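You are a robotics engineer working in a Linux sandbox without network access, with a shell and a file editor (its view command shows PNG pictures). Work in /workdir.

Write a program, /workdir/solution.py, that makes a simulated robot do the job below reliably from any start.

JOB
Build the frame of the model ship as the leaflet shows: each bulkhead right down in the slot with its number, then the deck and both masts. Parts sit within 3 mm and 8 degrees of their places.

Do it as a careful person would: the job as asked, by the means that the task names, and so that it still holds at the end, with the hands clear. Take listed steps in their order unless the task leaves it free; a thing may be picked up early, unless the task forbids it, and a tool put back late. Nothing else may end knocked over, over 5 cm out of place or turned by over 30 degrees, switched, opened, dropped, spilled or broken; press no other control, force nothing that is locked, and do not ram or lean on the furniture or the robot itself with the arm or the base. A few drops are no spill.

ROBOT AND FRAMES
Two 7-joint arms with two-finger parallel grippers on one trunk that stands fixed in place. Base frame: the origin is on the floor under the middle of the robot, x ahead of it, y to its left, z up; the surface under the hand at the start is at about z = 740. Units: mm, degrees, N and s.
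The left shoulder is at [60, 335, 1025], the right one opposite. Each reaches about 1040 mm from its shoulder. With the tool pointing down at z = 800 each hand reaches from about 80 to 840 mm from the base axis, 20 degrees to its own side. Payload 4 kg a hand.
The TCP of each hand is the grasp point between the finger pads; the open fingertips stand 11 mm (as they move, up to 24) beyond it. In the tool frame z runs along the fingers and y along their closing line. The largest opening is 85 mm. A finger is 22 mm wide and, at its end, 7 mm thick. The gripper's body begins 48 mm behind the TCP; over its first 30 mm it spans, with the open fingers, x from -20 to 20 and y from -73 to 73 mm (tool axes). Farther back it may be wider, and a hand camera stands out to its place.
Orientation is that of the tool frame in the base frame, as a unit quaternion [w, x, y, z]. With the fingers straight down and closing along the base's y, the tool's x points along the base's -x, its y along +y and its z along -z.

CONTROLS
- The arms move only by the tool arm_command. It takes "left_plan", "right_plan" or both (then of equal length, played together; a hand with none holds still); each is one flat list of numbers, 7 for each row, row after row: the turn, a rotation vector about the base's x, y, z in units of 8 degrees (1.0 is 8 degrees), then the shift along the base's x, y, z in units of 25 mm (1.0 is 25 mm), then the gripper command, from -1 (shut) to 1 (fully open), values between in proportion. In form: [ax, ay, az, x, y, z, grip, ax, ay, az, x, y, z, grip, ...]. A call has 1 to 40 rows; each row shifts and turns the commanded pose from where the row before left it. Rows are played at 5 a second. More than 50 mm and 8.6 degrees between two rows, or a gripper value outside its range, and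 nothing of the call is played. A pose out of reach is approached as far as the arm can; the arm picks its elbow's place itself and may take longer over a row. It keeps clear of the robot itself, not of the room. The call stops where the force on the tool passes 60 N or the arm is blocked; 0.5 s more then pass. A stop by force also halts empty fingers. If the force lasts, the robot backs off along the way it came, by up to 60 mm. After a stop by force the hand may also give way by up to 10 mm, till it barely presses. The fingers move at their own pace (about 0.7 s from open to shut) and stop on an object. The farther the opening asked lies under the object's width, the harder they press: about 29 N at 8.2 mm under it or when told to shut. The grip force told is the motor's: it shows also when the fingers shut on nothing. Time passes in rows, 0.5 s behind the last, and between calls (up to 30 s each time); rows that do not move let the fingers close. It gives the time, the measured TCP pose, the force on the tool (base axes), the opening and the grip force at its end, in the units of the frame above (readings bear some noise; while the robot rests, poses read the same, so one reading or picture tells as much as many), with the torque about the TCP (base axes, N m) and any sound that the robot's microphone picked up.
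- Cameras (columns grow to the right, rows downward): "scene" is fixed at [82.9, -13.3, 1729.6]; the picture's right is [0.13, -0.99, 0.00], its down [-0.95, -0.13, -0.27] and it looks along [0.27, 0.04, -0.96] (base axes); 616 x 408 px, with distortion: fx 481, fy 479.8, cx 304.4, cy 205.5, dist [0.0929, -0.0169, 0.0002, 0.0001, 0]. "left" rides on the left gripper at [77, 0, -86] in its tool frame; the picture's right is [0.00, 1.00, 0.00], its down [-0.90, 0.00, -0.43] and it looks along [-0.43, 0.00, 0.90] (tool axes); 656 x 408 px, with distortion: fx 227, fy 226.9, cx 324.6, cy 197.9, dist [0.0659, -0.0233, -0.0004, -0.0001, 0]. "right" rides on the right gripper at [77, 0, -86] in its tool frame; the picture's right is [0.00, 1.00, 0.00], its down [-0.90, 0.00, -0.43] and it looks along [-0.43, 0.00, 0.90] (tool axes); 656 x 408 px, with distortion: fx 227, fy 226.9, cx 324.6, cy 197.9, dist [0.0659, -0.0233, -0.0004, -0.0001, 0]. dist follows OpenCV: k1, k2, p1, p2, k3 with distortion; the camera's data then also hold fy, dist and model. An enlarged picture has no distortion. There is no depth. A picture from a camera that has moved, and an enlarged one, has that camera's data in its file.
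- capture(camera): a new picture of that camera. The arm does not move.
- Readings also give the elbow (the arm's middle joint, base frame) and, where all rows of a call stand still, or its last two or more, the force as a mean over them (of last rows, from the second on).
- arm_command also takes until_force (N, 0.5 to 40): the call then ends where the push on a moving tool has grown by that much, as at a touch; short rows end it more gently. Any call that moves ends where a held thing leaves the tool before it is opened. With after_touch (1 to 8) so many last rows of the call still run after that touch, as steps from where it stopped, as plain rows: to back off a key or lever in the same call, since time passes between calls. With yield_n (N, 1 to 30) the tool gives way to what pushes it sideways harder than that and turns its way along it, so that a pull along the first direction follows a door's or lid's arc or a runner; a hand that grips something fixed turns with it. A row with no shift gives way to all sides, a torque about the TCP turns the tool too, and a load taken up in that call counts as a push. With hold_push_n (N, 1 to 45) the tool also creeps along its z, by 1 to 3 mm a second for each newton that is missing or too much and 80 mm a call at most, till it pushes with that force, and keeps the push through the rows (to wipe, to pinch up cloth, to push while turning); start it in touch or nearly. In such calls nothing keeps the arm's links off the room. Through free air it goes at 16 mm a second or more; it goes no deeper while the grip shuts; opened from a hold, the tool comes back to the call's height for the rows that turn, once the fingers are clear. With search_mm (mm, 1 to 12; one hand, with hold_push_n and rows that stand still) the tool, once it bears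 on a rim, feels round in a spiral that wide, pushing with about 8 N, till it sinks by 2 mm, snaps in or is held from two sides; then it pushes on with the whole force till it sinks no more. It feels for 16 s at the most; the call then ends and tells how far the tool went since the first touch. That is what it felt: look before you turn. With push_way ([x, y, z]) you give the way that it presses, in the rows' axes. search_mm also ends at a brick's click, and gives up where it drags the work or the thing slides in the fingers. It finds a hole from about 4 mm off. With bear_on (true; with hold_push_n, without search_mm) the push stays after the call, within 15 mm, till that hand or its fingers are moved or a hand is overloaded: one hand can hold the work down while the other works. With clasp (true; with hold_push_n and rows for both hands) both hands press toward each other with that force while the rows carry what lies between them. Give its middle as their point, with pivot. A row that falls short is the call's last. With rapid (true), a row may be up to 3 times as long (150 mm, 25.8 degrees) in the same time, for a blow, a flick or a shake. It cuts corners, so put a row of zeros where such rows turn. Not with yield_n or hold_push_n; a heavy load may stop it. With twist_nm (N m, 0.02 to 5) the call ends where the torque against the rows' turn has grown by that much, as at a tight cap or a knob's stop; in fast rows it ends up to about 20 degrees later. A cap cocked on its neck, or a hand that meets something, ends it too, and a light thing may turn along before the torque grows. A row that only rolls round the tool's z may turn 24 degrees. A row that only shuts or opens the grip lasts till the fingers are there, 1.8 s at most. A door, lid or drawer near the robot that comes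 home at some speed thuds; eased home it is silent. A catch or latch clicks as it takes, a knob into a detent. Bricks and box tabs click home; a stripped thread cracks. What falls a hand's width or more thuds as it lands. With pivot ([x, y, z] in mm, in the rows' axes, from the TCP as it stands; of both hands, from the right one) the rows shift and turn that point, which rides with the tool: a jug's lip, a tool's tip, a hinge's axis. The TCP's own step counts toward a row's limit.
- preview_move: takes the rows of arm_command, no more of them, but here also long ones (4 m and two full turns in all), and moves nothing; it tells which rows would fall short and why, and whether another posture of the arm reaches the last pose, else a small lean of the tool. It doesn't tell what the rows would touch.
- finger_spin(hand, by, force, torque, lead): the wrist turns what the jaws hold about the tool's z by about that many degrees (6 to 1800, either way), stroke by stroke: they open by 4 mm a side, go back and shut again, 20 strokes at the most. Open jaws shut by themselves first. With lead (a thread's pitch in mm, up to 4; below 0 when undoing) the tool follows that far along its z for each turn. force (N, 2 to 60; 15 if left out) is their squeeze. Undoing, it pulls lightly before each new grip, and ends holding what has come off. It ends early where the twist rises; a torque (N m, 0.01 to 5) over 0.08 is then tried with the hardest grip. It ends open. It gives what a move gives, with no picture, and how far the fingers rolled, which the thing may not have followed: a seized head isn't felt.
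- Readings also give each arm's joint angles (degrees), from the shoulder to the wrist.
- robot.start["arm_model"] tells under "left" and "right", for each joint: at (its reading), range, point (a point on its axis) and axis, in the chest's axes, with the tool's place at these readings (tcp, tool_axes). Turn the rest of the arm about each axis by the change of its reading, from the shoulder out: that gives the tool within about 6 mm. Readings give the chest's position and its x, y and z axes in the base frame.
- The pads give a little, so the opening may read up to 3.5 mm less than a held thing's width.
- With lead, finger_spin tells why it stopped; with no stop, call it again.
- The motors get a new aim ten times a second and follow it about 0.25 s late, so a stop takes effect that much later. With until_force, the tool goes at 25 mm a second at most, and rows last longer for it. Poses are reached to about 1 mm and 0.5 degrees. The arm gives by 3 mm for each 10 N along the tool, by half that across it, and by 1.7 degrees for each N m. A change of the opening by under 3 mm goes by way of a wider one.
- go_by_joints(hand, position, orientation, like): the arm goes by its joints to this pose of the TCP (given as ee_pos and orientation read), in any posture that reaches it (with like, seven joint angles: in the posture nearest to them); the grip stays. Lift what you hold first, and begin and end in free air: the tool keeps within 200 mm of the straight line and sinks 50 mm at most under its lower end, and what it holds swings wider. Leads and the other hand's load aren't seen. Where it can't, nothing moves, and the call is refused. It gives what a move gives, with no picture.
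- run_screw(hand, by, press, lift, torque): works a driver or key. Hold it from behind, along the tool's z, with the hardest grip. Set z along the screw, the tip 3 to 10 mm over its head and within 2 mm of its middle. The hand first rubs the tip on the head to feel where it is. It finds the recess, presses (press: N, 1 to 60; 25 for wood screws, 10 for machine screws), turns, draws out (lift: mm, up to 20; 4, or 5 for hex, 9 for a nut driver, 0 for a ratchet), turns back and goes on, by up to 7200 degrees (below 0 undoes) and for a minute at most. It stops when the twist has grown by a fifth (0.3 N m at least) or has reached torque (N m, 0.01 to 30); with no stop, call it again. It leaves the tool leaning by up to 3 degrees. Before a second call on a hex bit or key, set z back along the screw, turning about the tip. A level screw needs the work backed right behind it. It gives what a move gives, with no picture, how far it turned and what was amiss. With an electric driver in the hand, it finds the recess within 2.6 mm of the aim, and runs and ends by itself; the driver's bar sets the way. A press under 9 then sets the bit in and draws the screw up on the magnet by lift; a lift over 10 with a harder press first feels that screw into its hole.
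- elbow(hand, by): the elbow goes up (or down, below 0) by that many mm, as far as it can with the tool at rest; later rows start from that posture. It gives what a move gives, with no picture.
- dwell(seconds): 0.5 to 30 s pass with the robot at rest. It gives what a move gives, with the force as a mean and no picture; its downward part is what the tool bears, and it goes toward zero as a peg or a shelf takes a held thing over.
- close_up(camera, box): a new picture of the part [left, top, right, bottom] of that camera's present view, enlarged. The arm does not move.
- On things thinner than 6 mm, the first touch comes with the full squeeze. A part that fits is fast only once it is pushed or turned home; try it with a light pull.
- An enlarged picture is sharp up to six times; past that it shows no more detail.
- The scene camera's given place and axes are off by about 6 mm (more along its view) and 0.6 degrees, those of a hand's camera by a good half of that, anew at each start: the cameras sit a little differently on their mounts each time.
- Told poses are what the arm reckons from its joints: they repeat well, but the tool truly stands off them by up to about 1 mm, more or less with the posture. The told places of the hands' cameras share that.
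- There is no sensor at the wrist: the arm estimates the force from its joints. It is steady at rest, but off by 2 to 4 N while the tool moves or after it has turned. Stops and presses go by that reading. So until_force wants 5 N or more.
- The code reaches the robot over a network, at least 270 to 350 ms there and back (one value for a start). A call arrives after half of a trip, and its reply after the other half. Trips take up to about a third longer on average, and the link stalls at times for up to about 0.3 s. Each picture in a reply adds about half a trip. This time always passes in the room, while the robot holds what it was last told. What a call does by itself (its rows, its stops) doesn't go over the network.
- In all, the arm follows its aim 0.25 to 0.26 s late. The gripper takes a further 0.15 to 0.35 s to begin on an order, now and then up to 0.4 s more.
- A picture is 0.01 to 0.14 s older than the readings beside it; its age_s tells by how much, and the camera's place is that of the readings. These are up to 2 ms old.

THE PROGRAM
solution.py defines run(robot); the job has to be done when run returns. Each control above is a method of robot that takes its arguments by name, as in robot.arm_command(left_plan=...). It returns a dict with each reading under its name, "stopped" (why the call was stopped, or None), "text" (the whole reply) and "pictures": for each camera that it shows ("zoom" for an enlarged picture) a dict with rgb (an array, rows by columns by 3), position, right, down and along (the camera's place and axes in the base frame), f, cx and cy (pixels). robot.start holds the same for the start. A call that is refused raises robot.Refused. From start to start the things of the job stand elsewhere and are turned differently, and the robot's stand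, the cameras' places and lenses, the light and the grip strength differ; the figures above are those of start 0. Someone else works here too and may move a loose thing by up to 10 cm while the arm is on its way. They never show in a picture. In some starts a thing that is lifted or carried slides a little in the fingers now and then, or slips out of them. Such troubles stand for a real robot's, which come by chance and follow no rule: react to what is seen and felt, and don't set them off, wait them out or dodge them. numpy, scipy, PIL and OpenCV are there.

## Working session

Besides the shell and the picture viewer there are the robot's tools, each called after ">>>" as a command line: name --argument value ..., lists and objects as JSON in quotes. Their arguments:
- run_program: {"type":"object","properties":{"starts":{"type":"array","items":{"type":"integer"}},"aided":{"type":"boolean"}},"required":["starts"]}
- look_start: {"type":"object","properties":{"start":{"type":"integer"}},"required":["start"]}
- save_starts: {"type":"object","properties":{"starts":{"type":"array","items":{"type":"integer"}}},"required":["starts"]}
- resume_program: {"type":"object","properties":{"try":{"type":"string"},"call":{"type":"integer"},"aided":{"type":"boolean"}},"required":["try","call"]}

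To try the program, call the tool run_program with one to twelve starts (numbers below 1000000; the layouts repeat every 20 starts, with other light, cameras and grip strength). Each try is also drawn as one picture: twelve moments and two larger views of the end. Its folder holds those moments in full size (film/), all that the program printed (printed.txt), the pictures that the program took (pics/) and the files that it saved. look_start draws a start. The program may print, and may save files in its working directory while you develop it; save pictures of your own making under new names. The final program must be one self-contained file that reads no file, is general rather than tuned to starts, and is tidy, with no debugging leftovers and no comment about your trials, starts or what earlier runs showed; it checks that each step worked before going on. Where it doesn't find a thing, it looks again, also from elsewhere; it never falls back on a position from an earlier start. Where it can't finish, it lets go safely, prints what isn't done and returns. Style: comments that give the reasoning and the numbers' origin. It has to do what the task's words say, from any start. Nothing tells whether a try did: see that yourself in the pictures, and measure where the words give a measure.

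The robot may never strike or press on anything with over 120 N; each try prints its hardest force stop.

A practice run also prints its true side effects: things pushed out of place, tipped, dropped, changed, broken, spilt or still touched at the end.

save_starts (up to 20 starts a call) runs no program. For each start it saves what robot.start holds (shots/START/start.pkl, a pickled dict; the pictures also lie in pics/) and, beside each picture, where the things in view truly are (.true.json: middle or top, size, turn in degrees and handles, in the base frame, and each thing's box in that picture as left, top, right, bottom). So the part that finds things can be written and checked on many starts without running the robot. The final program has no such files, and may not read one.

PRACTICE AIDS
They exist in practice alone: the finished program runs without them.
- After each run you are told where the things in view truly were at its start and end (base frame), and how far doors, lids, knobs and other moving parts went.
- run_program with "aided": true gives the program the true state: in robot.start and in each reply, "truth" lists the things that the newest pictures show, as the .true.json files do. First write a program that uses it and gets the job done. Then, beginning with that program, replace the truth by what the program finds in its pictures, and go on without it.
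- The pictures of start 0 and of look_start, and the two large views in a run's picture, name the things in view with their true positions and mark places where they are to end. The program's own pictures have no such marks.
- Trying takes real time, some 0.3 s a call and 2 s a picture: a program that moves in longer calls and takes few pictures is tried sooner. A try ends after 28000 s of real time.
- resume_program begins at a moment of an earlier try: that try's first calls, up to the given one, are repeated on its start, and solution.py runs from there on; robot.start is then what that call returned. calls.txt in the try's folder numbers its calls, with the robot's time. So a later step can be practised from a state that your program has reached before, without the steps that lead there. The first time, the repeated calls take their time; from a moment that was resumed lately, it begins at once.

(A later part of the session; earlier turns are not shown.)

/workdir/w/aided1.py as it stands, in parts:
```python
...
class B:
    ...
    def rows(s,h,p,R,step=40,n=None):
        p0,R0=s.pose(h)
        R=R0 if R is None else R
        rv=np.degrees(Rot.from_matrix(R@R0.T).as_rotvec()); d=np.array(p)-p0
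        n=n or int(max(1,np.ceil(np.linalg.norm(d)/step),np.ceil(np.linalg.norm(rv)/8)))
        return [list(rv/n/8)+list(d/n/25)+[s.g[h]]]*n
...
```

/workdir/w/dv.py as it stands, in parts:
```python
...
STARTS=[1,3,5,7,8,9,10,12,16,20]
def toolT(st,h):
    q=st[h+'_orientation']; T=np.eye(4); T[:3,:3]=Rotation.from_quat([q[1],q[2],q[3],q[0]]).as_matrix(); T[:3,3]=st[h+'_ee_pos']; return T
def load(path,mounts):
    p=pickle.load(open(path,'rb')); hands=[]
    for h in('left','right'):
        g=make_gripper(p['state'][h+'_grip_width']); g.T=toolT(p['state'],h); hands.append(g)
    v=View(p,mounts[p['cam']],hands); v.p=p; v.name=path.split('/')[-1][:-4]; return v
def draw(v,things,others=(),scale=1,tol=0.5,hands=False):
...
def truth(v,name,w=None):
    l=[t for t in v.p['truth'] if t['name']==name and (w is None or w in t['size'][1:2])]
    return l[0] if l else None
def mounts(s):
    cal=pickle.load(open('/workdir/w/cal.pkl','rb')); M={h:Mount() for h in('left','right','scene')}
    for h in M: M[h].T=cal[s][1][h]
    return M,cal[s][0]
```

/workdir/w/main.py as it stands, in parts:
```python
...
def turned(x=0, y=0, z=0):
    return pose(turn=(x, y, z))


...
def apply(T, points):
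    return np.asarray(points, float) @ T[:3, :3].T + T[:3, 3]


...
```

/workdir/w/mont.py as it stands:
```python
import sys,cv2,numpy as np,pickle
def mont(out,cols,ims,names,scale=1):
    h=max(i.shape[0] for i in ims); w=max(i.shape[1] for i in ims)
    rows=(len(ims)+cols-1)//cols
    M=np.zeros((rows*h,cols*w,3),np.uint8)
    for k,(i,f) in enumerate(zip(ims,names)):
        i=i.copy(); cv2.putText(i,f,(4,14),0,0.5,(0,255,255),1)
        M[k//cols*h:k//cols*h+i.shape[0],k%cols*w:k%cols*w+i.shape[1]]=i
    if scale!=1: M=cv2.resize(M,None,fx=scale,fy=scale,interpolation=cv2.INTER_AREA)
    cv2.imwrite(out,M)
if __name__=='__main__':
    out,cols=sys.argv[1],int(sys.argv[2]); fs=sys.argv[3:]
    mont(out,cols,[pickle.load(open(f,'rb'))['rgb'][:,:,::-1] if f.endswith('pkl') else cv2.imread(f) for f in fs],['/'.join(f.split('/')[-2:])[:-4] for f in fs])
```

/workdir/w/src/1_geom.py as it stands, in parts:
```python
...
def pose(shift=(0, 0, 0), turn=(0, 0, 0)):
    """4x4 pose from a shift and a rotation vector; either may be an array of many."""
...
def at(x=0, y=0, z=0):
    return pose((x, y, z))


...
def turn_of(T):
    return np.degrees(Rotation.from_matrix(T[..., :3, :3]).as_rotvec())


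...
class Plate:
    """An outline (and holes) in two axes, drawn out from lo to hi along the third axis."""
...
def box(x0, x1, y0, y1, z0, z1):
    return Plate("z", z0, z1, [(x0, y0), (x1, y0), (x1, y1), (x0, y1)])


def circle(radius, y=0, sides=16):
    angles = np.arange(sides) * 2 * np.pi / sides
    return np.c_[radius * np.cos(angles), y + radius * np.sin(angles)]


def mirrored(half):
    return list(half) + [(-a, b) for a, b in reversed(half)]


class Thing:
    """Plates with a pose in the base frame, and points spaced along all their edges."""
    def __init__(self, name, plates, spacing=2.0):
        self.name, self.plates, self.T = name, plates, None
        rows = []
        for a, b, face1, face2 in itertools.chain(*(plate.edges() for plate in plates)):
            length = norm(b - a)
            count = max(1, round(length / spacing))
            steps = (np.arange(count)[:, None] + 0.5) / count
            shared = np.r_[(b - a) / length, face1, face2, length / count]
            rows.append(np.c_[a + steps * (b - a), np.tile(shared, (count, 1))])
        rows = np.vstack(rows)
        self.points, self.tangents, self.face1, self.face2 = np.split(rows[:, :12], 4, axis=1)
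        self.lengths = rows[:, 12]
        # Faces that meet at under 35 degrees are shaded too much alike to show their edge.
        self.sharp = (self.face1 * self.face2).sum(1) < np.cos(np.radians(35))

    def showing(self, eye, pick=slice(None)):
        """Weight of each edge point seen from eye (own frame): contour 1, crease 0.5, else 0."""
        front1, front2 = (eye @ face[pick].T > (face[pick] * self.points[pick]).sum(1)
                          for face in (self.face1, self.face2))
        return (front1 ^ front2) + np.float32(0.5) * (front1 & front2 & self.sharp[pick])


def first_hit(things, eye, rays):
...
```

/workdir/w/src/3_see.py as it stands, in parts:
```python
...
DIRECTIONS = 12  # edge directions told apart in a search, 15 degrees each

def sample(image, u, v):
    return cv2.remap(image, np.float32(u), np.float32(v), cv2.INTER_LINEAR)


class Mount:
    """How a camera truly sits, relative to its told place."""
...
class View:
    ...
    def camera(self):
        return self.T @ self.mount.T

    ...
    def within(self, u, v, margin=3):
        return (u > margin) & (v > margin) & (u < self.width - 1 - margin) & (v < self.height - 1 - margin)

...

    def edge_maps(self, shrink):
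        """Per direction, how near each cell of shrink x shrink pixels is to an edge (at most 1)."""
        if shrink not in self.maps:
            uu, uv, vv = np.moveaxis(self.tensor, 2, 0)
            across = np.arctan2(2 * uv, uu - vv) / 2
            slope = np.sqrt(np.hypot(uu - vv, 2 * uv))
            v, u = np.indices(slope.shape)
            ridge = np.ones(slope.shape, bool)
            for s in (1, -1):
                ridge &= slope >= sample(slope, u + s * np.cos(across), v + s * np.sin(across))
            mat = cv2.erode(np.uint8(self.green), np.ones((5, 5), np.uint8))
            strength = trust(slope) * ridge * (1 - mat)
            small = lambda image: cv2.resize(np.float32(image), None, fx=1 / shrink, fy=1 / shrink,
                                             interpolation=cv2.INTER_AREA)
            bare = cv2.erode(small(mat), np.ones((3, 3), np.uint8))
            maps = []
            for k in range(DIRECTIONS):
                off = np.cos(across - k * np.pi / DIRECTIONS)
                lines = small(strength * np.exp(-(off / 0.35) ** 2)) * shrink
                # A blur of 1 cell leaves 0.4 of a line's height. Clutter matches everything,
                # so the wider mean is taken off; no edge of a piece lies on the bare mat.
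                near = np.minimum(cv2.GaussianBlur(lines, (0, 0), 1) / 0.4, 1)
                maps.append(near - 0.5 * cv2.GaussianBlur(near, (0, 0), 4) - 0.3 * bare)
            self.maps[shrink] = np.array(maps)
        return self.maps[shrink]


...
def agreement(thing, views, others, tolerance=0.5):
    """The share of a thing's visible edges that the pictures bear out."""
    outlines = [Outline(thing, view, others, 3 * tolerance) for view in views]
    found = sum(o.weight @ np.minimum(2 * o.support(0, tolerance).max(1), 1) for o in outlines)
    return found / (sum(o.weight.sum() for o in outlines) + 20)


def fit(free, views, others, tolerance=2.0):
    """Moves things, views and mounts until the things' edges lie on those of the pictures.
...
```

View /workdir/w/a.png

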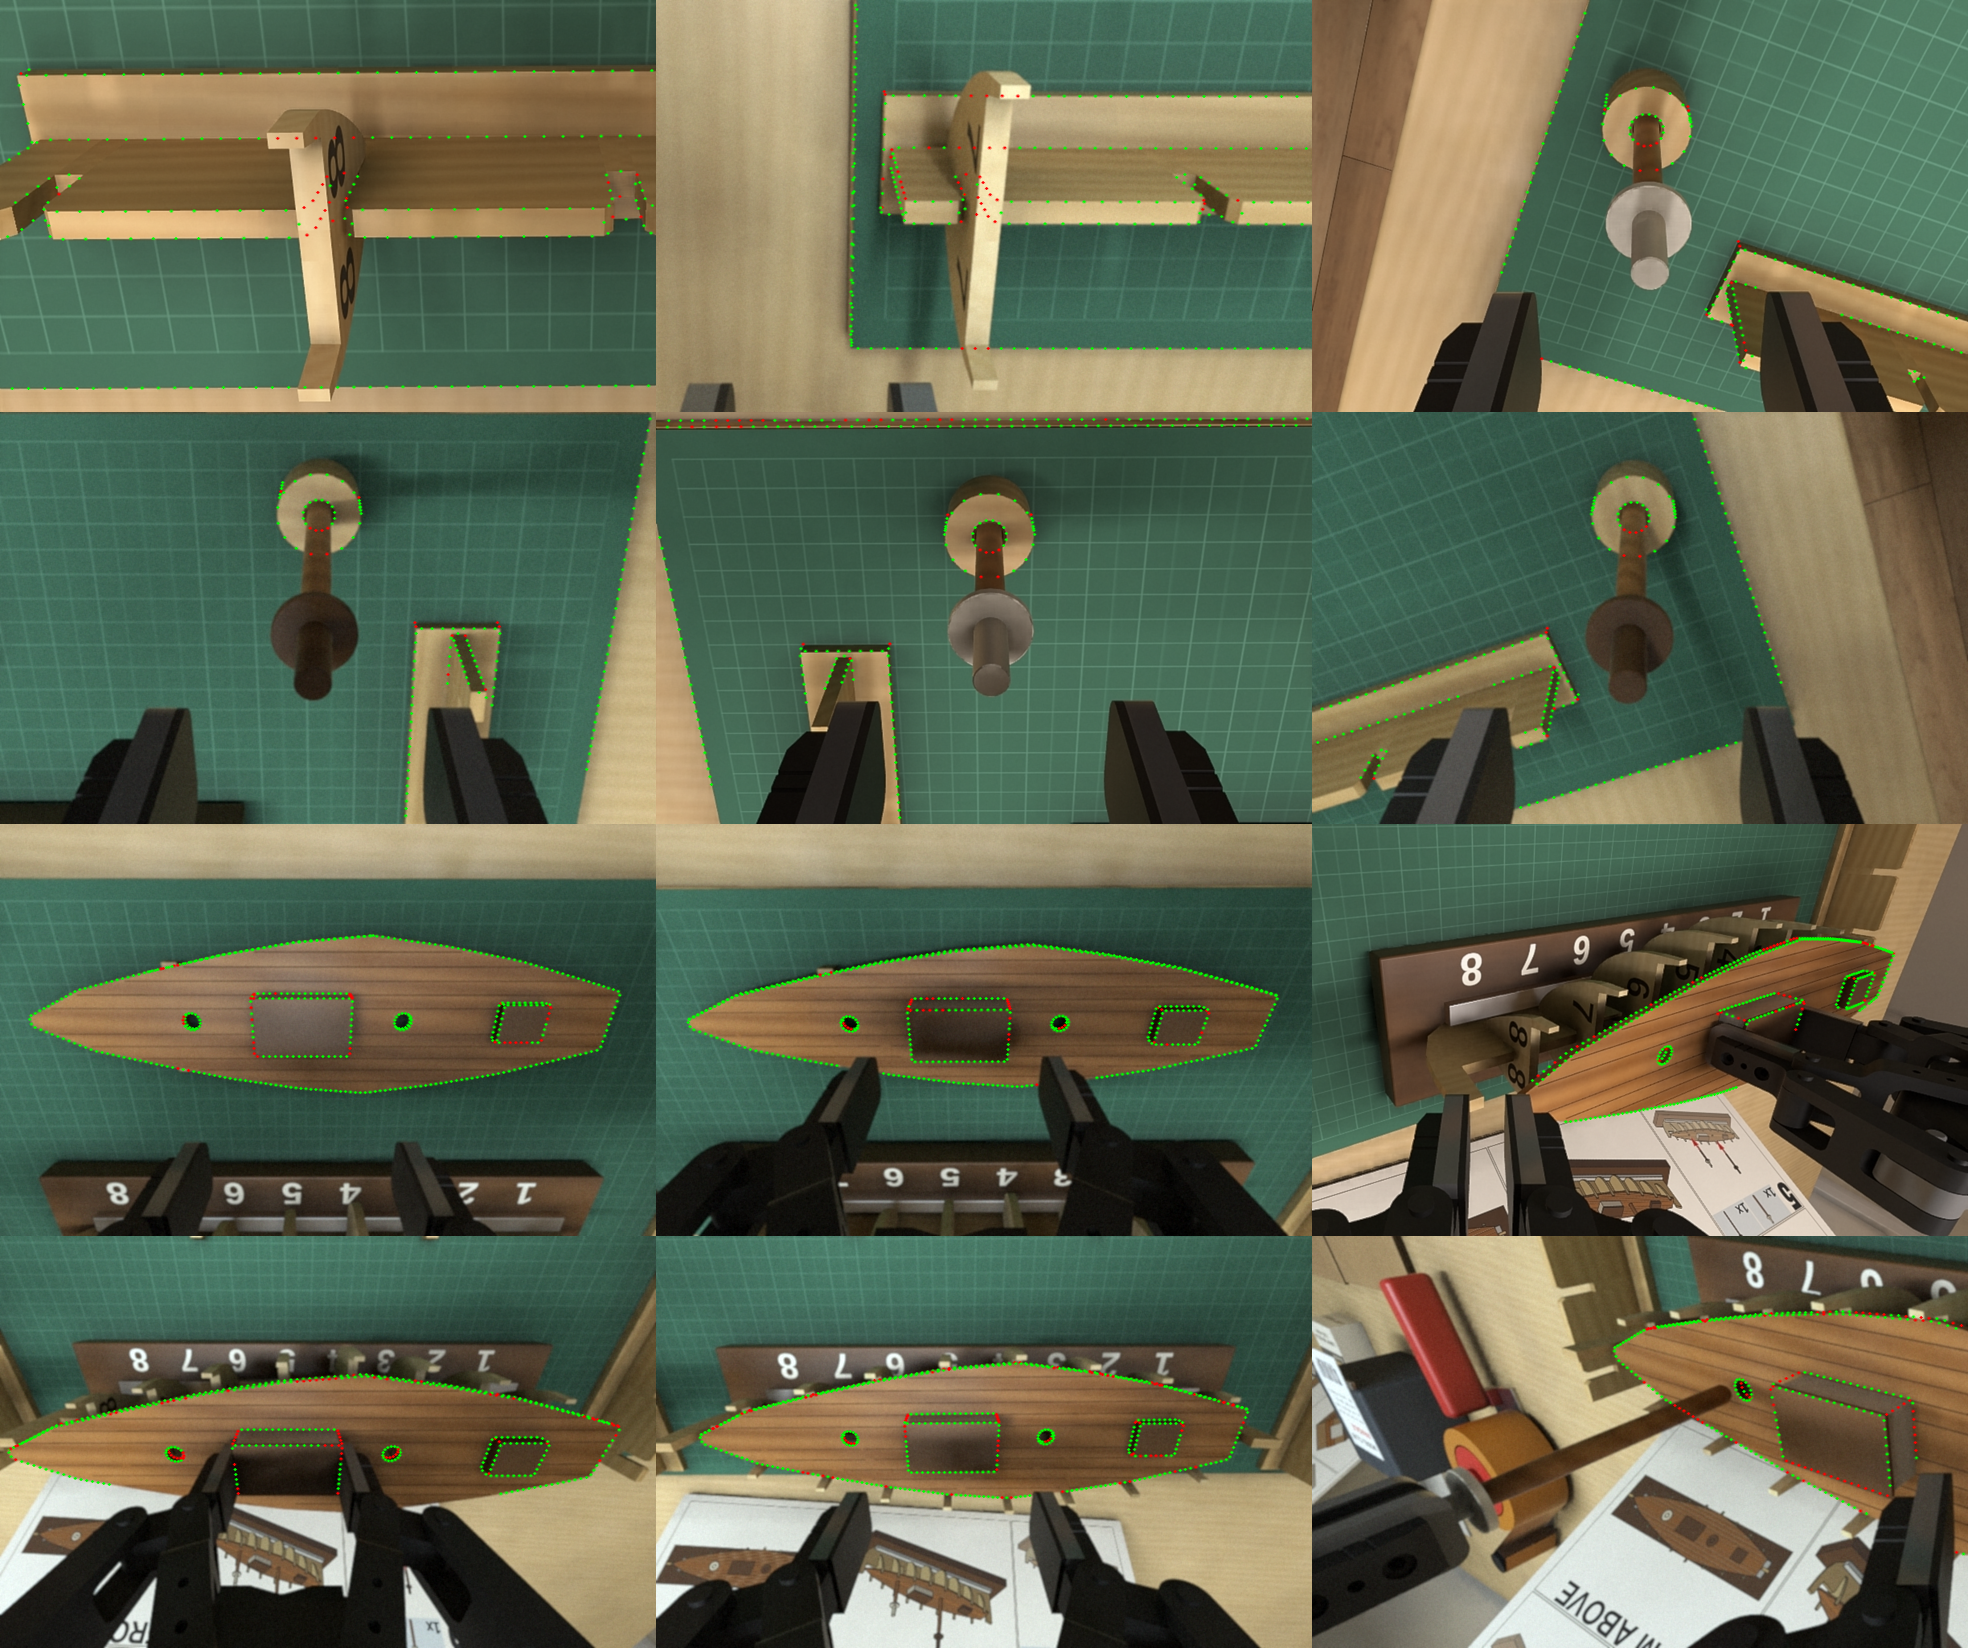

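```bash
cd /workdir && cat > w/src/2_kit.py <<'E'
# ---------------------------------------------------------------------------------------------
# The kit and the gripper. The figures are the pieces' own measured dimensions. Keel axes: origin
# on the mat under the middle of the stand, x away from the printed numbers, y to the stern, z up.
# ---------------------------------------------------------------------------------------------

# Number: width, depth below the top edge, exponent of the hull line (a superellipse).
BULKHEADS = {1: (52, 41, 1.48), 2: (72, 45, 1.11), 3: (86, 48, 0.83), 4: (96, 49, 0.69),
             5: (90, 48, 0.77), 6: (78, 47, 0.95), 7: (62, 45, 1.24), 8: (44, 42, 1.60)}
SLOTS = {n: 171 - 38 * n for n in BULKHEADS}
# Length and the socket's y: the leaflet puts the tall mast aft and the short one forward.
MASTS = {"short mast": (108, -76), "tall mast": (135, 38)}
DECK_LEVEL, SOCKET_FLOOR = 78, 50
RACKS_Y, RACK_SLOTS_X, RACK_LEVEL = (268, -268), (-110, -58, -6, 46), 60
HOLDERS = ((-178, 215), (-178, -215))
BATTENS_X, BATTEN_LEVEL = -140, 8
BOARD_THICKNESS = 11


def notch(middle, half, top, floor):
    """A slot with a chamfered mouth, as outline points from left to right."""
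    side = [(half + 1.7, top), (half, top - 2.6), (half, floor)]
    return [(middle - d, z) for d, z in side] + [(middle + d, z) for d, z in side[::-1]]


def make_board():
    """The board with all that is fixed to it: keel, stand, racks, mast holders, deck battens."""
    keel = [(160.5, 26.6), (-160, 26.6), (-168.2, 37.6), (-173.8, 50.6), (-178, 68.6), (-181, 94.3),
            (-168.8, 94.3), (-165, 68)]
    cuts = [(y, 2.7, 68, 48) for y in SLOTS.values()]
    cuts += [(y, 4.4, 68, SOCKET_FLOOR) for _, y in MASTS.values()]
    for cut in sorted(cuts):
        keel += notch(*cut)
    keel += [(152, 68), (152, 91.3), (166, 91.3)]
    cheek = [(4.4, 46), (7.6, 46), (7.6, 68), (5.6, 68), (4.4, 65.4)]
    # Fixtures are sunk into the board, which hides their lowest edges: shadows falsify those.
    plates = [box(-207.7, 71.7, -329.6, 329.6, -BOARD_THICKNESS, 0), Plate("x", -2.6, 2.6, keel),
              box(-41.4, 41.4, -181.6, 181.6, -8, 19.1), box(-13.3, 13.3, -150.4, 160.4, 19.1, 25.5)]
    plates += [Plate("y", y - 7, y + 7, [(s * x, z) for x, z in cheek])
               for _, y in MASTS.values() for s in (1, -1)]
    spine = [(62, 50.5), (62, 6), (-126, 6), (-126, 50.5)]
    for x in RACK_SLOTS_X:
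        spine += notch(x, 2.8, 50.5, 30)
    for y in RACKS_Y:
        plates += [box(-128, 64, y - 16, y + 16, -8, 6), Plate("y", y - 2.5, y + 2.5, spine)]
    plates += [Plate("z", -8, 22.5, circle(14.2, *place), circle(5.4, *place)) for place in HOLDERS]
    plates += [box(BATTENS_X - 30, BATTENS_X + 30, y - 4, y + 4, -8, BATTEN_LEVEL) for y in (-82, 82)]
    return Thing("board", plates, 3)


def make_bulkhead(n):
    width, depth, power = BULKHEADS[n]
    half, angles = width / 2, np.linspace(0, np.pi / 2, 10)
    horn = [(half - 4, 0), (half - 2.3, 12), (half, 12)]
    hull = list(zip(4.4 + (half - 4.4) * np.cos(angles) ** power, -depth * np.sin(angles) ** power))
    slot = [(2.7, 2.6 - depth), (2.7, -30)]
    return Thing(f"bulkhead {n}", [Plate("y", -2.55, 2.55, mirrored(horn + hull + slot))])


def make_deck():
    side = [(15.7, 150.2)] + [(BULKHEADS[n][0] / 2 - 5.6, y) for n, y in SLOTS.items()] + [(2.6, -163)]
    holes = [circle(4.7, 0, y) for _, y in MASTS.values()]
    cabin, hatch = box(-14.8, 14.8, -41, 8.7, 3, 17.7), box(-10, 10, 88, 112, 3, 8.7)
    return Thing("deck", [Plate("z", 0, 3, mirrored(side), *holes), cabin, hatch], 3)


def make_mast(name):
    length = MASTS[name][0]
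    collar = Plate("z", length - 24.2, length - 21.8, circle(10.1))
    return Thing(name, [Plate("z", 0.8, length, circle(3.85)), collar], 3)


def tip_length(width):
    return np.sqrt(57.5 ** 2 - (width / 2 - 5.7) ** 2) - 33


def make_gripper(width):
    y, tip = width / 2, tip_length(width)
    plates = [box(-38, 38, -45, 45, -300, -48)]
    for s in (1, -1):
        finger = [(y, tip), (y + 7, tip), (y + 14, tip - 20), (y + 16, tip - 38), (y, tip - 38)]
        links = [(y, tip - 38), (y + 16, tip - 38), (y + 32, tip - 45), (y + 32, tip - 60), (70, -78), (45, -100),
                 (8, -100), (8, -70)]
        plates += [Plate("x", -half, half, [(s * a, b) for a, b in outline])
                   for half, outline in ((11, finger), (20, links))]
    return Thing("hand", plates, 4)


E
python3 - <<'E'
p='w/src/1_geom.py'; s=open(p).read()
s=s.replace('''def circle(radius, y=0, sides=16):
    angles = np.arange(sides) * 2 * np.pi / sides
    return np.c_[radius * np.cos(angles), y + radius * np.sin(angles)]''','''def circle(radius, x=0, y=0):
    angles = np.radians(np.arange(0, 360, 22.5))
    return np.c_[x + radius * np.cos(angles), y + radius * np.sin(angles)]''')
s=s.replace('''        self.lengths = rows[:, 12]
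''','''        self.lengths = rows[:, 12]
        self.middle = (self.points.min(0) + self.points.max(0)) / 2
        self.radius = norm(self.points - self.middle, axis=1).max()
''')
open(p,'w').write(s)
E
cat >> w/src/3_see.py <<'E'
def scores(thing, poses, view, hidden_beyond, tolerance):
    """How many mm of edge speak for each of many poses, less those that speak against it."""
    pick = np.random.default_rng(0).permutation(len(thing.points))[:300]
    seen = np.float32(inv(view.camera) @ poses)
    shrink = int(np.clip(round(tolerance * view.f / abs(np.median(seen[:, 2, 3]))), 1, 16))
    maps = view.edge_maps(shrink)
    points, tangents = np.float32(thing.points[pick].T), np.float32(thing.tangents[pick].T)
    lengths = np.float32(thing.lengths[pick] * len(thing.points) / len(pick) / view.f)
    result = []
    for batch in np.array_split(seen, len(seen) // 200 + 1):
        M = np.float32(view.K) @ batch[:, :3]
        u, v, depth = np.moveaxis(M[..., :3] @ points + M[..., 3:], 1, 0)
        du, dv, dz = np.moveaxis(M[..., :3] @ tangents, 1, 0)
        depth = np.maximum(depth, 1)
        u, v = u / depth, v / depth
        du, dv = du - u * dz, dv - v * dz
        inside = view.within(u, v, shrink + 3)
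        u, v = np.int32(u * inside + 0.5), np.int32(v * inside + 0.5)
        direction = np.int32(np.arctan2(dv, du) * (DIRECTIONS / np.pi) + DIRECTIONS + 0.5) % DIRECTIONS
        weight = thing.showing(inv(batch)[:, :3, 3], pick) * lengths * np.sqrt(du * du + dv * dv)
        weight *= inside & (depth < hidden_beyond[v // 4, u // 4])
        result.append((weight * (maps[direction, v // shrink, u // shrink] - 0.1)).sum(1))
    return np.concatenate(result)


def scatter(thing, poses, spread, count):
    """Random poses within +-spread (three shifts, three turns about its middle) of given ones."""
    poses = np.reshape(poses, (-1, 1, 4, 4))
    steps = RANDOM.uniform(-1, 1, (len(poses), count, 6)) * spread
    return poses @ pose(steps[..., :3] + thing.middle, steps[..., 3:]) @ pose(-thing.middle)


def search(thing, guesses, freedom, views, others, tolerance):
    """Sets the thing to the pose that matches best. The most promising guesses each climb to their
    own best pose (along the axes marked in freedom) while the match is made ever stricter."""
    others = [other for other in others if other is not thing]
    depths = [view.depth_map(others) + 3 for view in views]

    def rate(poses, strictness):
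        return sum(scores(thing, poses.reshape(-1, 4, 4), view, depth, strictness)
                   for view, depth in zip(views, depths)).reshape(poses.shape[:-2])

    guesses = np.reshape(guesses, (-1, 4, 4))
    rating = rate(guesses, tolerance)
    unit = np.repeat([1, np.degrees(1.5 / thing.radius)], 3) * (np.array(freedom) > 0)
    climbers = int(np.clip(len(guesses) / 100, 20, 600))
    for strictness, count in zip(np.geomspace(tolerance, 0.7, 8), np.geomspace(climbers, 5, 8)):
        guesses = guesses[np.argsort(-rating)[:int(count)]]
        brood = np.concatenate([guesses[:, None], scatter(thing, guesses, unit * strictness, 24)], 1)
        rating = rate(brood, strictness)
        guesses, rating = brood[np.arange(len(brood)), rating.argmax(1)], rating.max(1)
    thing.T = guesses[rating.argmax()]
    return rating.max()


E
python3 - <<'E'
p='/workdir/w/src/3_see.py'; s=open(p).read()
s=s.replace('''    def edge_maps(self, shrink):''','''    def depth_map(self, things):
        """Depth of the nearest of these things or of the hands, for every fourth pixel."""
        v, u = np.mgrid[0:self.height:4, 0:self.width:4] + 1.5
        rays = self.rays(np.c_[u.ravel(), v.ravel()])
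        return first_hit([*things, *self.hands], self.camera[:3, 3], rays).reshape(u.shape)

    def edge_maps(self, shrink):''')
s=s.replace("each\n\n\ndef sample","each\nRANDOM = np.random.default_rng(0)\n\n\ndef sample")
open(p,'w').write(s)
E
cat > w/t8.py <<'E'
from dv import *
board=make_board(); B={n:make_bulkhead(n) for n in BULKHEADS}; out={}
for s in STARTS:
    M={h:Mount() for h in('left','right','scene')}
    V=[load(f'runs/008_start{s}/wide_{h}.pkl',M) for h in('left','right')]
    c=np.array(truth(V[0],'keel')['centre']); c[2]=751
    t=time.time(); sp=(250,250,0,0,0,40)
    r=search(board,scatter(board,at(500,0,751),sp,30000),(1,1,1,0,0,1),V,[],12)
    e0=board.T[:3,3]-c
    fit({board:(5,5,5,.03,.03,1),**{M[h]:(3,3,3,.4,.4,.4) for h in('left','right')}},V,[],4)
    e1=board.T[:3,3]-c; a1=agreement(board,V,[],1)
    V=[load(f'runs/008_start{s}/cal{i}_{h}.pkl',M) for h in('left','right') for i in range(4)]
    fr={board:(5,5,5,.03,.03,1),M['left']:(3,3,3,.4,.4,.4),M['right']:(3,3,3,.4,.4,.4)}
    fit(fr,V,[],4); fit(fr,V,[],1.5)
    print(s,round(time.time()-t,1),int(r),e0,e1,round(a1,2),board.T[:3,3]-c,turn_of(board.T),np.array([agreement(board,[v],[]) for v in V]))
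    out[s]=(board.T,{h:M[h].T for h in M})
pickle.dump(out,open('w/cal.pkl','wb'))
E
python3 w/t8.py
```

```text
1 2.2 2983 [-2.17 -0.31 -5.6 ] [ 0.69 -0.04 -2.55] 0.71 [-0.47  0.12 -1.13] [-0.03  0.07 -0.14] [0.87 0.93 0.86 0.85 0.85 0.93 0.88 0.85]
3 2.0 3558 [-0.58 -2.48  1.83] [ 1.64 -1.39  1.33] 0.69 [ 0.01 -0.13  0.02] [-0.01  0.02 -0.  ] [0.84 0.91 0.86 0.82 0.87 0.94 0.86 0.86]
5 2.1 4474 [ 2.03 -3.68 -4.26] [ 3.42 -2.03 -4.27] 0.73 [-0.26 -0.09 -0.99] [ 0.    0.06 -0.09] [0.86 0.93 0.84 0.88 0.87 0.93 0.88 0.85]
7 2.1 4138 [ 3.78 -2.69 -5.96] [ 3.03 -2.11 -2.04] 0.74 [-0.01  0.48 -1.04] [0.02 0.03 0.16] [0.87 0.92 0.87 0.86 0.85 0.92 0.87 0.85]
8 2.1 3461 [ 0.36 -2.21  7.42] [ 1.38 -0.44  3.59] 0.68 [-0.41  0.32 -0.46] [0.02 0.06 0.05] [0.85 0.92 0.86 0.82 0.85 0.93 0.89 0.87]
9 2.0 4334 [ 0.89  5.68 -2.02] [ 1.17  3.9  -0.68] 0.68 [ 0.25  0.49 -0.03] [ 0.02 -0.06  0.  ] [0.88 0.93 0.87 0.87 0.89 0.93 0.86 0.84]
10 1.9 2638 [-4.5  -4.31  5.65] [-1.37 -3.51  0.8 ] 0.69 [-0.09  0.46 -0.79] [ 0.03  0.06 -0.11] [0.86 0.92 0.84 0.84 0.87 0.93 0.88 0.84]
12 2.0 3490 [ 2.44  0.26 -4.1 ] [ 2.66 -0.75  1.26] 0.66 [ 0.15  0.64 -0.05] [ 0.06  0.04 -0.03] [0.88 0.93 0.87 0.85 0.91 0.94 0.87 0.86]
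16 2.1 5333 [ 2.16  2.25 -0.47] [ 4.24  2.09 -1.52] 0.74 [ 0.01 -0.26 -0.9 ] [-0.01  0.06  0.08] [0.85 0.92 0.86 0.85 0.87 0.91 0.85 0.86]
20 2.1 5004 [ 3.84  0.31 -2.35] [ 5.32  1.34 -1.71] 0.74 [ 0.54  0.38 -0.55] [ 0.01  0.02 -0.03] [0.88 0.91 0.87 0.85 0.88 0.89 0.88 0.85]
```

```bash
cd /workdir && cat > w/t9.py <<'E'
from dv import *
from scipy.optimize import linear_sum_assignment
board=make_board(); B={n:make_bulkhead(n) for n in BULKHEADS}
offs=set()
E=[]
for s in STARTS:
    M,board.T=mounts(s); KT=board.T
    V=[load(f'runs/008_start{s}/rack_{h}.pkl',M) for h in('left','right')]
    t=time.time()
    fit({board:(1,1,.3,.03,.03,.2)},V,[],2)
    stands=np.array([board.T@pose((x,y,RACK_LEVEL),(0,0,90)) for y in RACKS_Y for x in RACK_SLOTS_X])
    D=[v.depth_map([board])+3 for v in V]
    S=np.array([sum(scores(B[n],stands,v,d,.7) for v,d in zip(V,D)) for n in B])
    r,c=linear_sum_assignment(-S); print(s,c,S[r,c].round(),(S[r,c]-np.sort(S[:,c],0)[-2]).round(),round(time.time()-t,1))
    for n,k in zip(B,c): B[n].T=stands[k]
    for n in B:
        th=B[n]; oth=[board,*B.values()]; board.T=KT
        V=[load(f'runs/008_start{s}/b{n}_pre{i}.pkl',M) for i in(0,1)]
        tt=truth(V[1],'bulkhead',BULKHEADS[n][0]); c=np.array(tt['centre']); c[2]=811
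        t=time.time()
        search(th,scatter(th,th.T,(10,10,4,4,4,8),2000),(1,)*6,V,oth,3)
        fit({th:(2,2,2,2,2,2)},V,oth,1); a=agreement(th,V,oth)
        E.append(np.r_[th.T[:3,3]-c,turn_of(th.T@turned(z=-90)),a,time.time()-t])
        th.T=KT@at(0,SLOTS[n],78)
        k,b=truth(V[1],'keel'),truth(V[1],'ship project board')
        if k and b: offs.add(tuple(np.array(k['centre'])-b['centre'])+(k['yaw']-b['yaw'],b['centre'][0]%25,b['centre'][1]%25))
E=np.array(E).reshape(10,8,-1)
print(np.c_[E.mean(0),E.std(0)[:,:6]]); print(np.abs(E).max((0,1)),E[...,6].min()); print(np.array(list(offs)))
E
python3 w/t9.py
```

```text
1 [1 7 4 2 6 0 3 5] [ 77.  95. 108. 149. 134. 128.  86.  58.] [43. 68. 15. 73. 51. 18. 64. 42.] 0.2
3 [1 7 4 2 6 0 3 5] [ 66.  97. 115. 125. 148.  86.  75.  65.] [34. 69. 14. 53. 58. 14. 55. 47.] 0.2
5 [1 7 4 2 6 0 3 5] [ 84.  94. 126. 156. 137. 129.  91.  58.] [47. 65. 10. 77. 51. 17. 65. 43.] 0.2
7 [1 7 4 2 6 0 3 5] [ 78.  87. 108. 150. 142. 123.  92.  61.] [42. 61. 13. 67. 58. 14. 66. 44.] 0.2
8 [1 7 4 2 6 0 3 5] [ 67. 106. 116. 140. 143.  85.  72.  70.] [33. 75. 14. 63. 52. 10. 52. 49.] 0.2
9 [1 7 4 2 6 0 3 5] [ 84.  95. 140. 150. 140.  98.  95.  66.] [44. 68. 19. 72. 57. 10. 70. 49.] 0.2
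10 [1 7 4 2 6 0 3 5] [ 72.  95. 138. 141. 145.  89.  78.  58.] [39. 65. 17. 63. 57. 14. 58. 43.] 0.2
12 [1 7 4 2 6 0 3 5] [ 66. 112. 117. 145. 158. 122.  78.  67.] [36. 75. 12. 75. 62. 19. 57. 48.] 0.2
16 [1 7 4 2 6 0 3 5] [ 63.  96. 117. 132. 146. 118.  81.  68.] [33. 67. 14. 61. 56. 17. 58. 49.] 0.2
20 [1 7 4 2 6 0 3 5] [ 78. 104. 121. 149. 152. 124.  93.  65.] [42. 70. 11. 73. 51. 16. 69. 48.] 0.2
[[-0.11 -0.37  0.27 -1.77 -0.09  0.01  0.86  0.4   0.46  1.25  1.09  3.63  0.18  0.12]
 [ 0.05  0.66 -0.01  0.28  0.02 -0.05  0.91  0.41  0.39  0.4   0.45  0.25  0.11  0.09]
 [-0.09  0.47 -0.59  0.48  0.03 -0.03  0.9   0.39  0.46  0.3   1.04  0.3   0.2   0.08]
 [-0.2   0.17 -0.11 -0.26 -0.13 -0.    0.91  0.4   0.29  0.41  0.5   0.11  0.15  0.08]
 [-0.05  0.58 -0.68  0.32 -0.02 -0.02  0.91  0.39  0.47  0.38  0.94  0.13  0.13  0.07]
 [-0.15 -0.06  0.01 -0.26 -0.1   0.    0.91  0.39  0.39  0.29  0.55  0.16  0.09  0.07]
 [-0.16  0.24 -0.16 -0.11 -0.02 -0.03  0.89  0.41  0.55  0.43  0.58  0.3   0.09  0.06]
 [ 0.07  1.05  0.16  3.85  0.11 -0.13  0.83  0.4   0.42  1.35  1.01  5.93  0.4   0.19]]
[ 1.27  4.59  2.78 17.41  0.98  0.47  0.93  0.45] 0.6154292759329303
[[68.  0. 28.  0.  0.  0.]
 [69.  0. 28.  0.  0.  0.]]
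```

```bash
cd /workdir && python3 - <<'E'
import pickle,glob,os
for s in [1,3,5,7,8,9,10,12,16,20]:
    seq=[]
    for f in sorted(glob.glob(f'runs/008_start{s}/*.pkl')):
        p=pickle.load(open(f,'rb')); T={t['name']:t for t in p['truth']}
        if 'keel' in T and 'ship project board' in T: seq.append((p['state']['t'],tuple(T['keel']['centre'][:2]+T['ship project board']['centre'][:2])))
    seq.sort(); o=[]
    for t,k in seq:
        if not o or o[-1][1]!=k: o.append((t,k))
    print(s,o)
E
python3 - <<'E'
import pickle
d=pickle.load(open('/workdir/shots/0/start.pkl','rb'))
for h in('left','right'):
    m=d['arm_model'][h]; print(h,m if h=='left' else [j['range'] for j in m['joints']])
E
```

```text
1 [(4.2, (493.0, 0.0, 425.0, 0.0))]
3 [(10.4, (493.0, -50.0, 425.0, -50.0))]
5 [(3.9, (443.0, 50.0, 375.0, 50.0))]
7 [(4.3, (443.0, 100.0, 375.0, 100.0)), (103.6, (444.0, 100.0, 375.0, 100.0))]
8 [(4.7, (543.0, 0.0, 475.0, 0.0))]
9 [(4.2, (543.0, 0.0, 475.0, 0.0))]
10 [(5.4, (493.0, -50.0, 425.0, -50.0))]
12 [(5.5, (543.0, -50.0, 475.0, -50.0))]
16 [(19.9, (443.0, 100.0, 375.0, 100.0)), (291.5, (442.0, 100.0, 374.0, 100.0))]
20 [(4.8, (443.0, 0.0, 375.0, 0.0))]
left {'at': [4.14, 19.92, -34.03, 81.38, 11.11, 82.04, 141.93], 'range': [[-175.0, 175.0], [-126.0, 126.0], [-175.0, 175.0], [2.0, 145.0], [-175.0, 175.0], [-117.0, 117.0], [-175.0, 175.0]], 'point': [[60.0, 330.0, -128.4], [60.4, 335.4, 0.0], [132.3, 336.5, 197.8], [200.1, 326.3, 396.8], [358.8, 193.9, 369.2], [441.3, 129.1, 354.6], [441.2, 128.9, 187.1]], 'axis': [[0.0, 0.0, -1.0], [0.0722, 0.9974, 0.0], [0.3398, -0.0246, 0.9402], [0.5846, 0.7886, -0.1907], [0.7793, -0.6112, -0.1383], [0.6171, 0.7869, 0.0002], [0.0003, 0.0, -1.0]], 'slides': [False, False, False, False, False, False, False], 'tcp': [441.3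, 128.9, 45.1], 'tool_axes': [[-1.0, 0.0006, -0.0003], [0.0006, 1.0, 0.0], [0.0003, 0.0, -1.0]]}Traceback (most recent call last):
  File "<stdin>", line 4, in <module>
KeyError: 'joints'
```

```bash
cd /workdir && cat > w/t10.py <<'E'
from dv import *
board=make_board(); B={n:make_bulkhead(n) for n in BULKHEADS}
E=[];L=[];N=[]
for s in STARTS:
    M,board.T=mounts(s); KT=board.T
    for n in B:
        th=B[n]; oth=[board,*[B[k] for k in range(1,n+1)]]; board.T=KT
        h='left' if n in(1,4,6,7) else 'right'; W=BULKHEADS[n][0]
        G=pose((19 if W>60 else 17,0,-8),(0,180,0))
        def err(V):
            tt=truth(V[0],'bulkhead',W)
            return np.r_[apply(th.T,th.middle)-tt['centre'],norm(turn_of(th.T))-tt['tilt']]
        v=load(f'runs/008_start{s}/b{n}_high.pkl',M)
        tool=toolT(v.p['state'],h); th.T=T0=tool@inv(G); t=time.time()
        fit({th:(2,.5,2,.5,3,.5)},[v],oth,2); a0=agreement(th,[v],oth)
        r=search(th,scatter(th,T0@at(z=-20),(35,0,35,0,60,0),20000),(1,0,1,0,1,0),[v],oth,2.5)
        fit({th:(2,.5,2,.5,3,.5)},[v],oth,1); a=agreement(th,[v],oth); e=err([v]); t=time.time()-t
        D=inv(T0)@th.T; G=inv(th.T)@tool
        big=norm(D[:3,3])>5 or np.abs(e).max()>2
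        if big: L.append(draw(v,[th],oth)); N.append(f'{s} {n}')
        V=[load(f'runs/008_start{s}/b{n}_hov_{k}.pkl',M) for k in 'oh']
        th.T=toolT(V[0].p['state'],h)@inv(G)
        fit({th:(2,.5,2,.5,3,.5),board:(1,1,.3,.03,.03,.2)},V,oth,2); a2=agreement(th,V,oth); e2=err(V)
        if big: L+=[draw(v,[th,board],oth) for v in V]; N+=['','']
        if big or a0<.75 or a2<.75 or np.abs(e2).max()>1.5: print(s,n,D[:3,3],turn_of(D),round(a0,2),round(a,2),e,round(a2,2),e2,round(t,1))
        E.append(np.r_[e,a,e2,a2,agreement(board,V,oth)])
        th.T=KT@at(0,SLOTS[n],78)
E=np.array(E).reshape(10,8,-1)
print(np.median(E,0)); print(E.std(0))
mont('w/a.png',3,L[:12],N)
E
python3 w/t10.py
```

```text
1 3 [ -9.51   0.   -31.27] [ -0.01 -11.86  -0.07] 0.26 0.85 [-0.46 -0.15 -0.34  0.52] 0.84 [-1.17  0.19 -1.18  0.58] 0.4
7 3 [-16.2    0.08 -47.32] [ -0.06 -37.86   0.16] 0.24 0.83 [ 0.46  0.59 -0.68 -0.02] 0.9 [-0.15  0.43 -0.73  0.19] 0.5
7 8 [ 0.52  0.13 -0.62] [ 0.12  0.34 -0.02] 0.84 0.84 [ 0.23  0.38 -0.52  0.4 ] 0.83 [ 0.04  0.6  -1.55  0.24] 0.5
20 3 [ -1.01   0.16 -23.59] [ 0.27 -1.29  0.1 ] 0.25 0.84 [ 1.07  0.65 -0.11  0.23] 0.85 [ 0.26  0.8  -0.39  0.38] 0.4
[[-0.44 -0.02  0.04  0.28  0.86  0.17  0.25 -0.33  0.42  0.83  0.85]
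 [ 0.02  0.04 -0.79  0.24  0.84 -0.13  0.58 -0.59  0.3   0.85  0.88]
 [-0.16  0.11 -0.58  0.22  0.86 -0.08  0.31 -0.37  0.4   0.86  0.88]
 [-0.21 -0.11  0.04  0.38  0.88  0.34  0.35 -0.38  0.31  0.88  0.85]
 [-0.1   0.21 -0.65  0.36  0.88  0.22  0.22 -0.43  0.45  0.87  0.87]
 [-0.5   0.09 -0.25  0.42  0.86 -0.07 -0.   -0.72  0.4   0.85  0.86]
 [-0.62  0.14 -0.1   0.33  0.84  0.12  0.37 -0.38  0.36  0.82  0.87]
 [-0.13  0.13 -0.51 -0.14  0.83 -0.14  0.3  -0.54  0.37  0.81  0.88]]
[[0.56 0.28 0.53 0.27 0.01 0.44 0.4  0.58 0.33 0.02 0.01]
 [0.58 0.36 0.49 0.37 0.02 0.42 0.39 0.4  0.37 0.02 0.01]
 [0.61 0.34 0.5  0.31 0.03 0.54 0.49 0.45 0.36 0.02 0.03]
 [0.52 0.42 0.64 0.23 0.02 0.42 0.37 0.44 0.26 0.02 0.02]
 [0.48 0.22 0.47 0.15 0.02 0.44 0.18 0.48 0.11 0.01 0.01]
 [0.28 0.38 0.61 0.16 0.02 0.52 0.35 0.72 0.12 0.01 0.01]
 [0.39 0.57 0.5  0.26 0.02 0.56 0.48 0.43 0.34 0.02 0.01]
 [0.49 0.29 0.48 0.43 0.03 0.63 0.27 0.45 0.36 0.02 0.01]]
```

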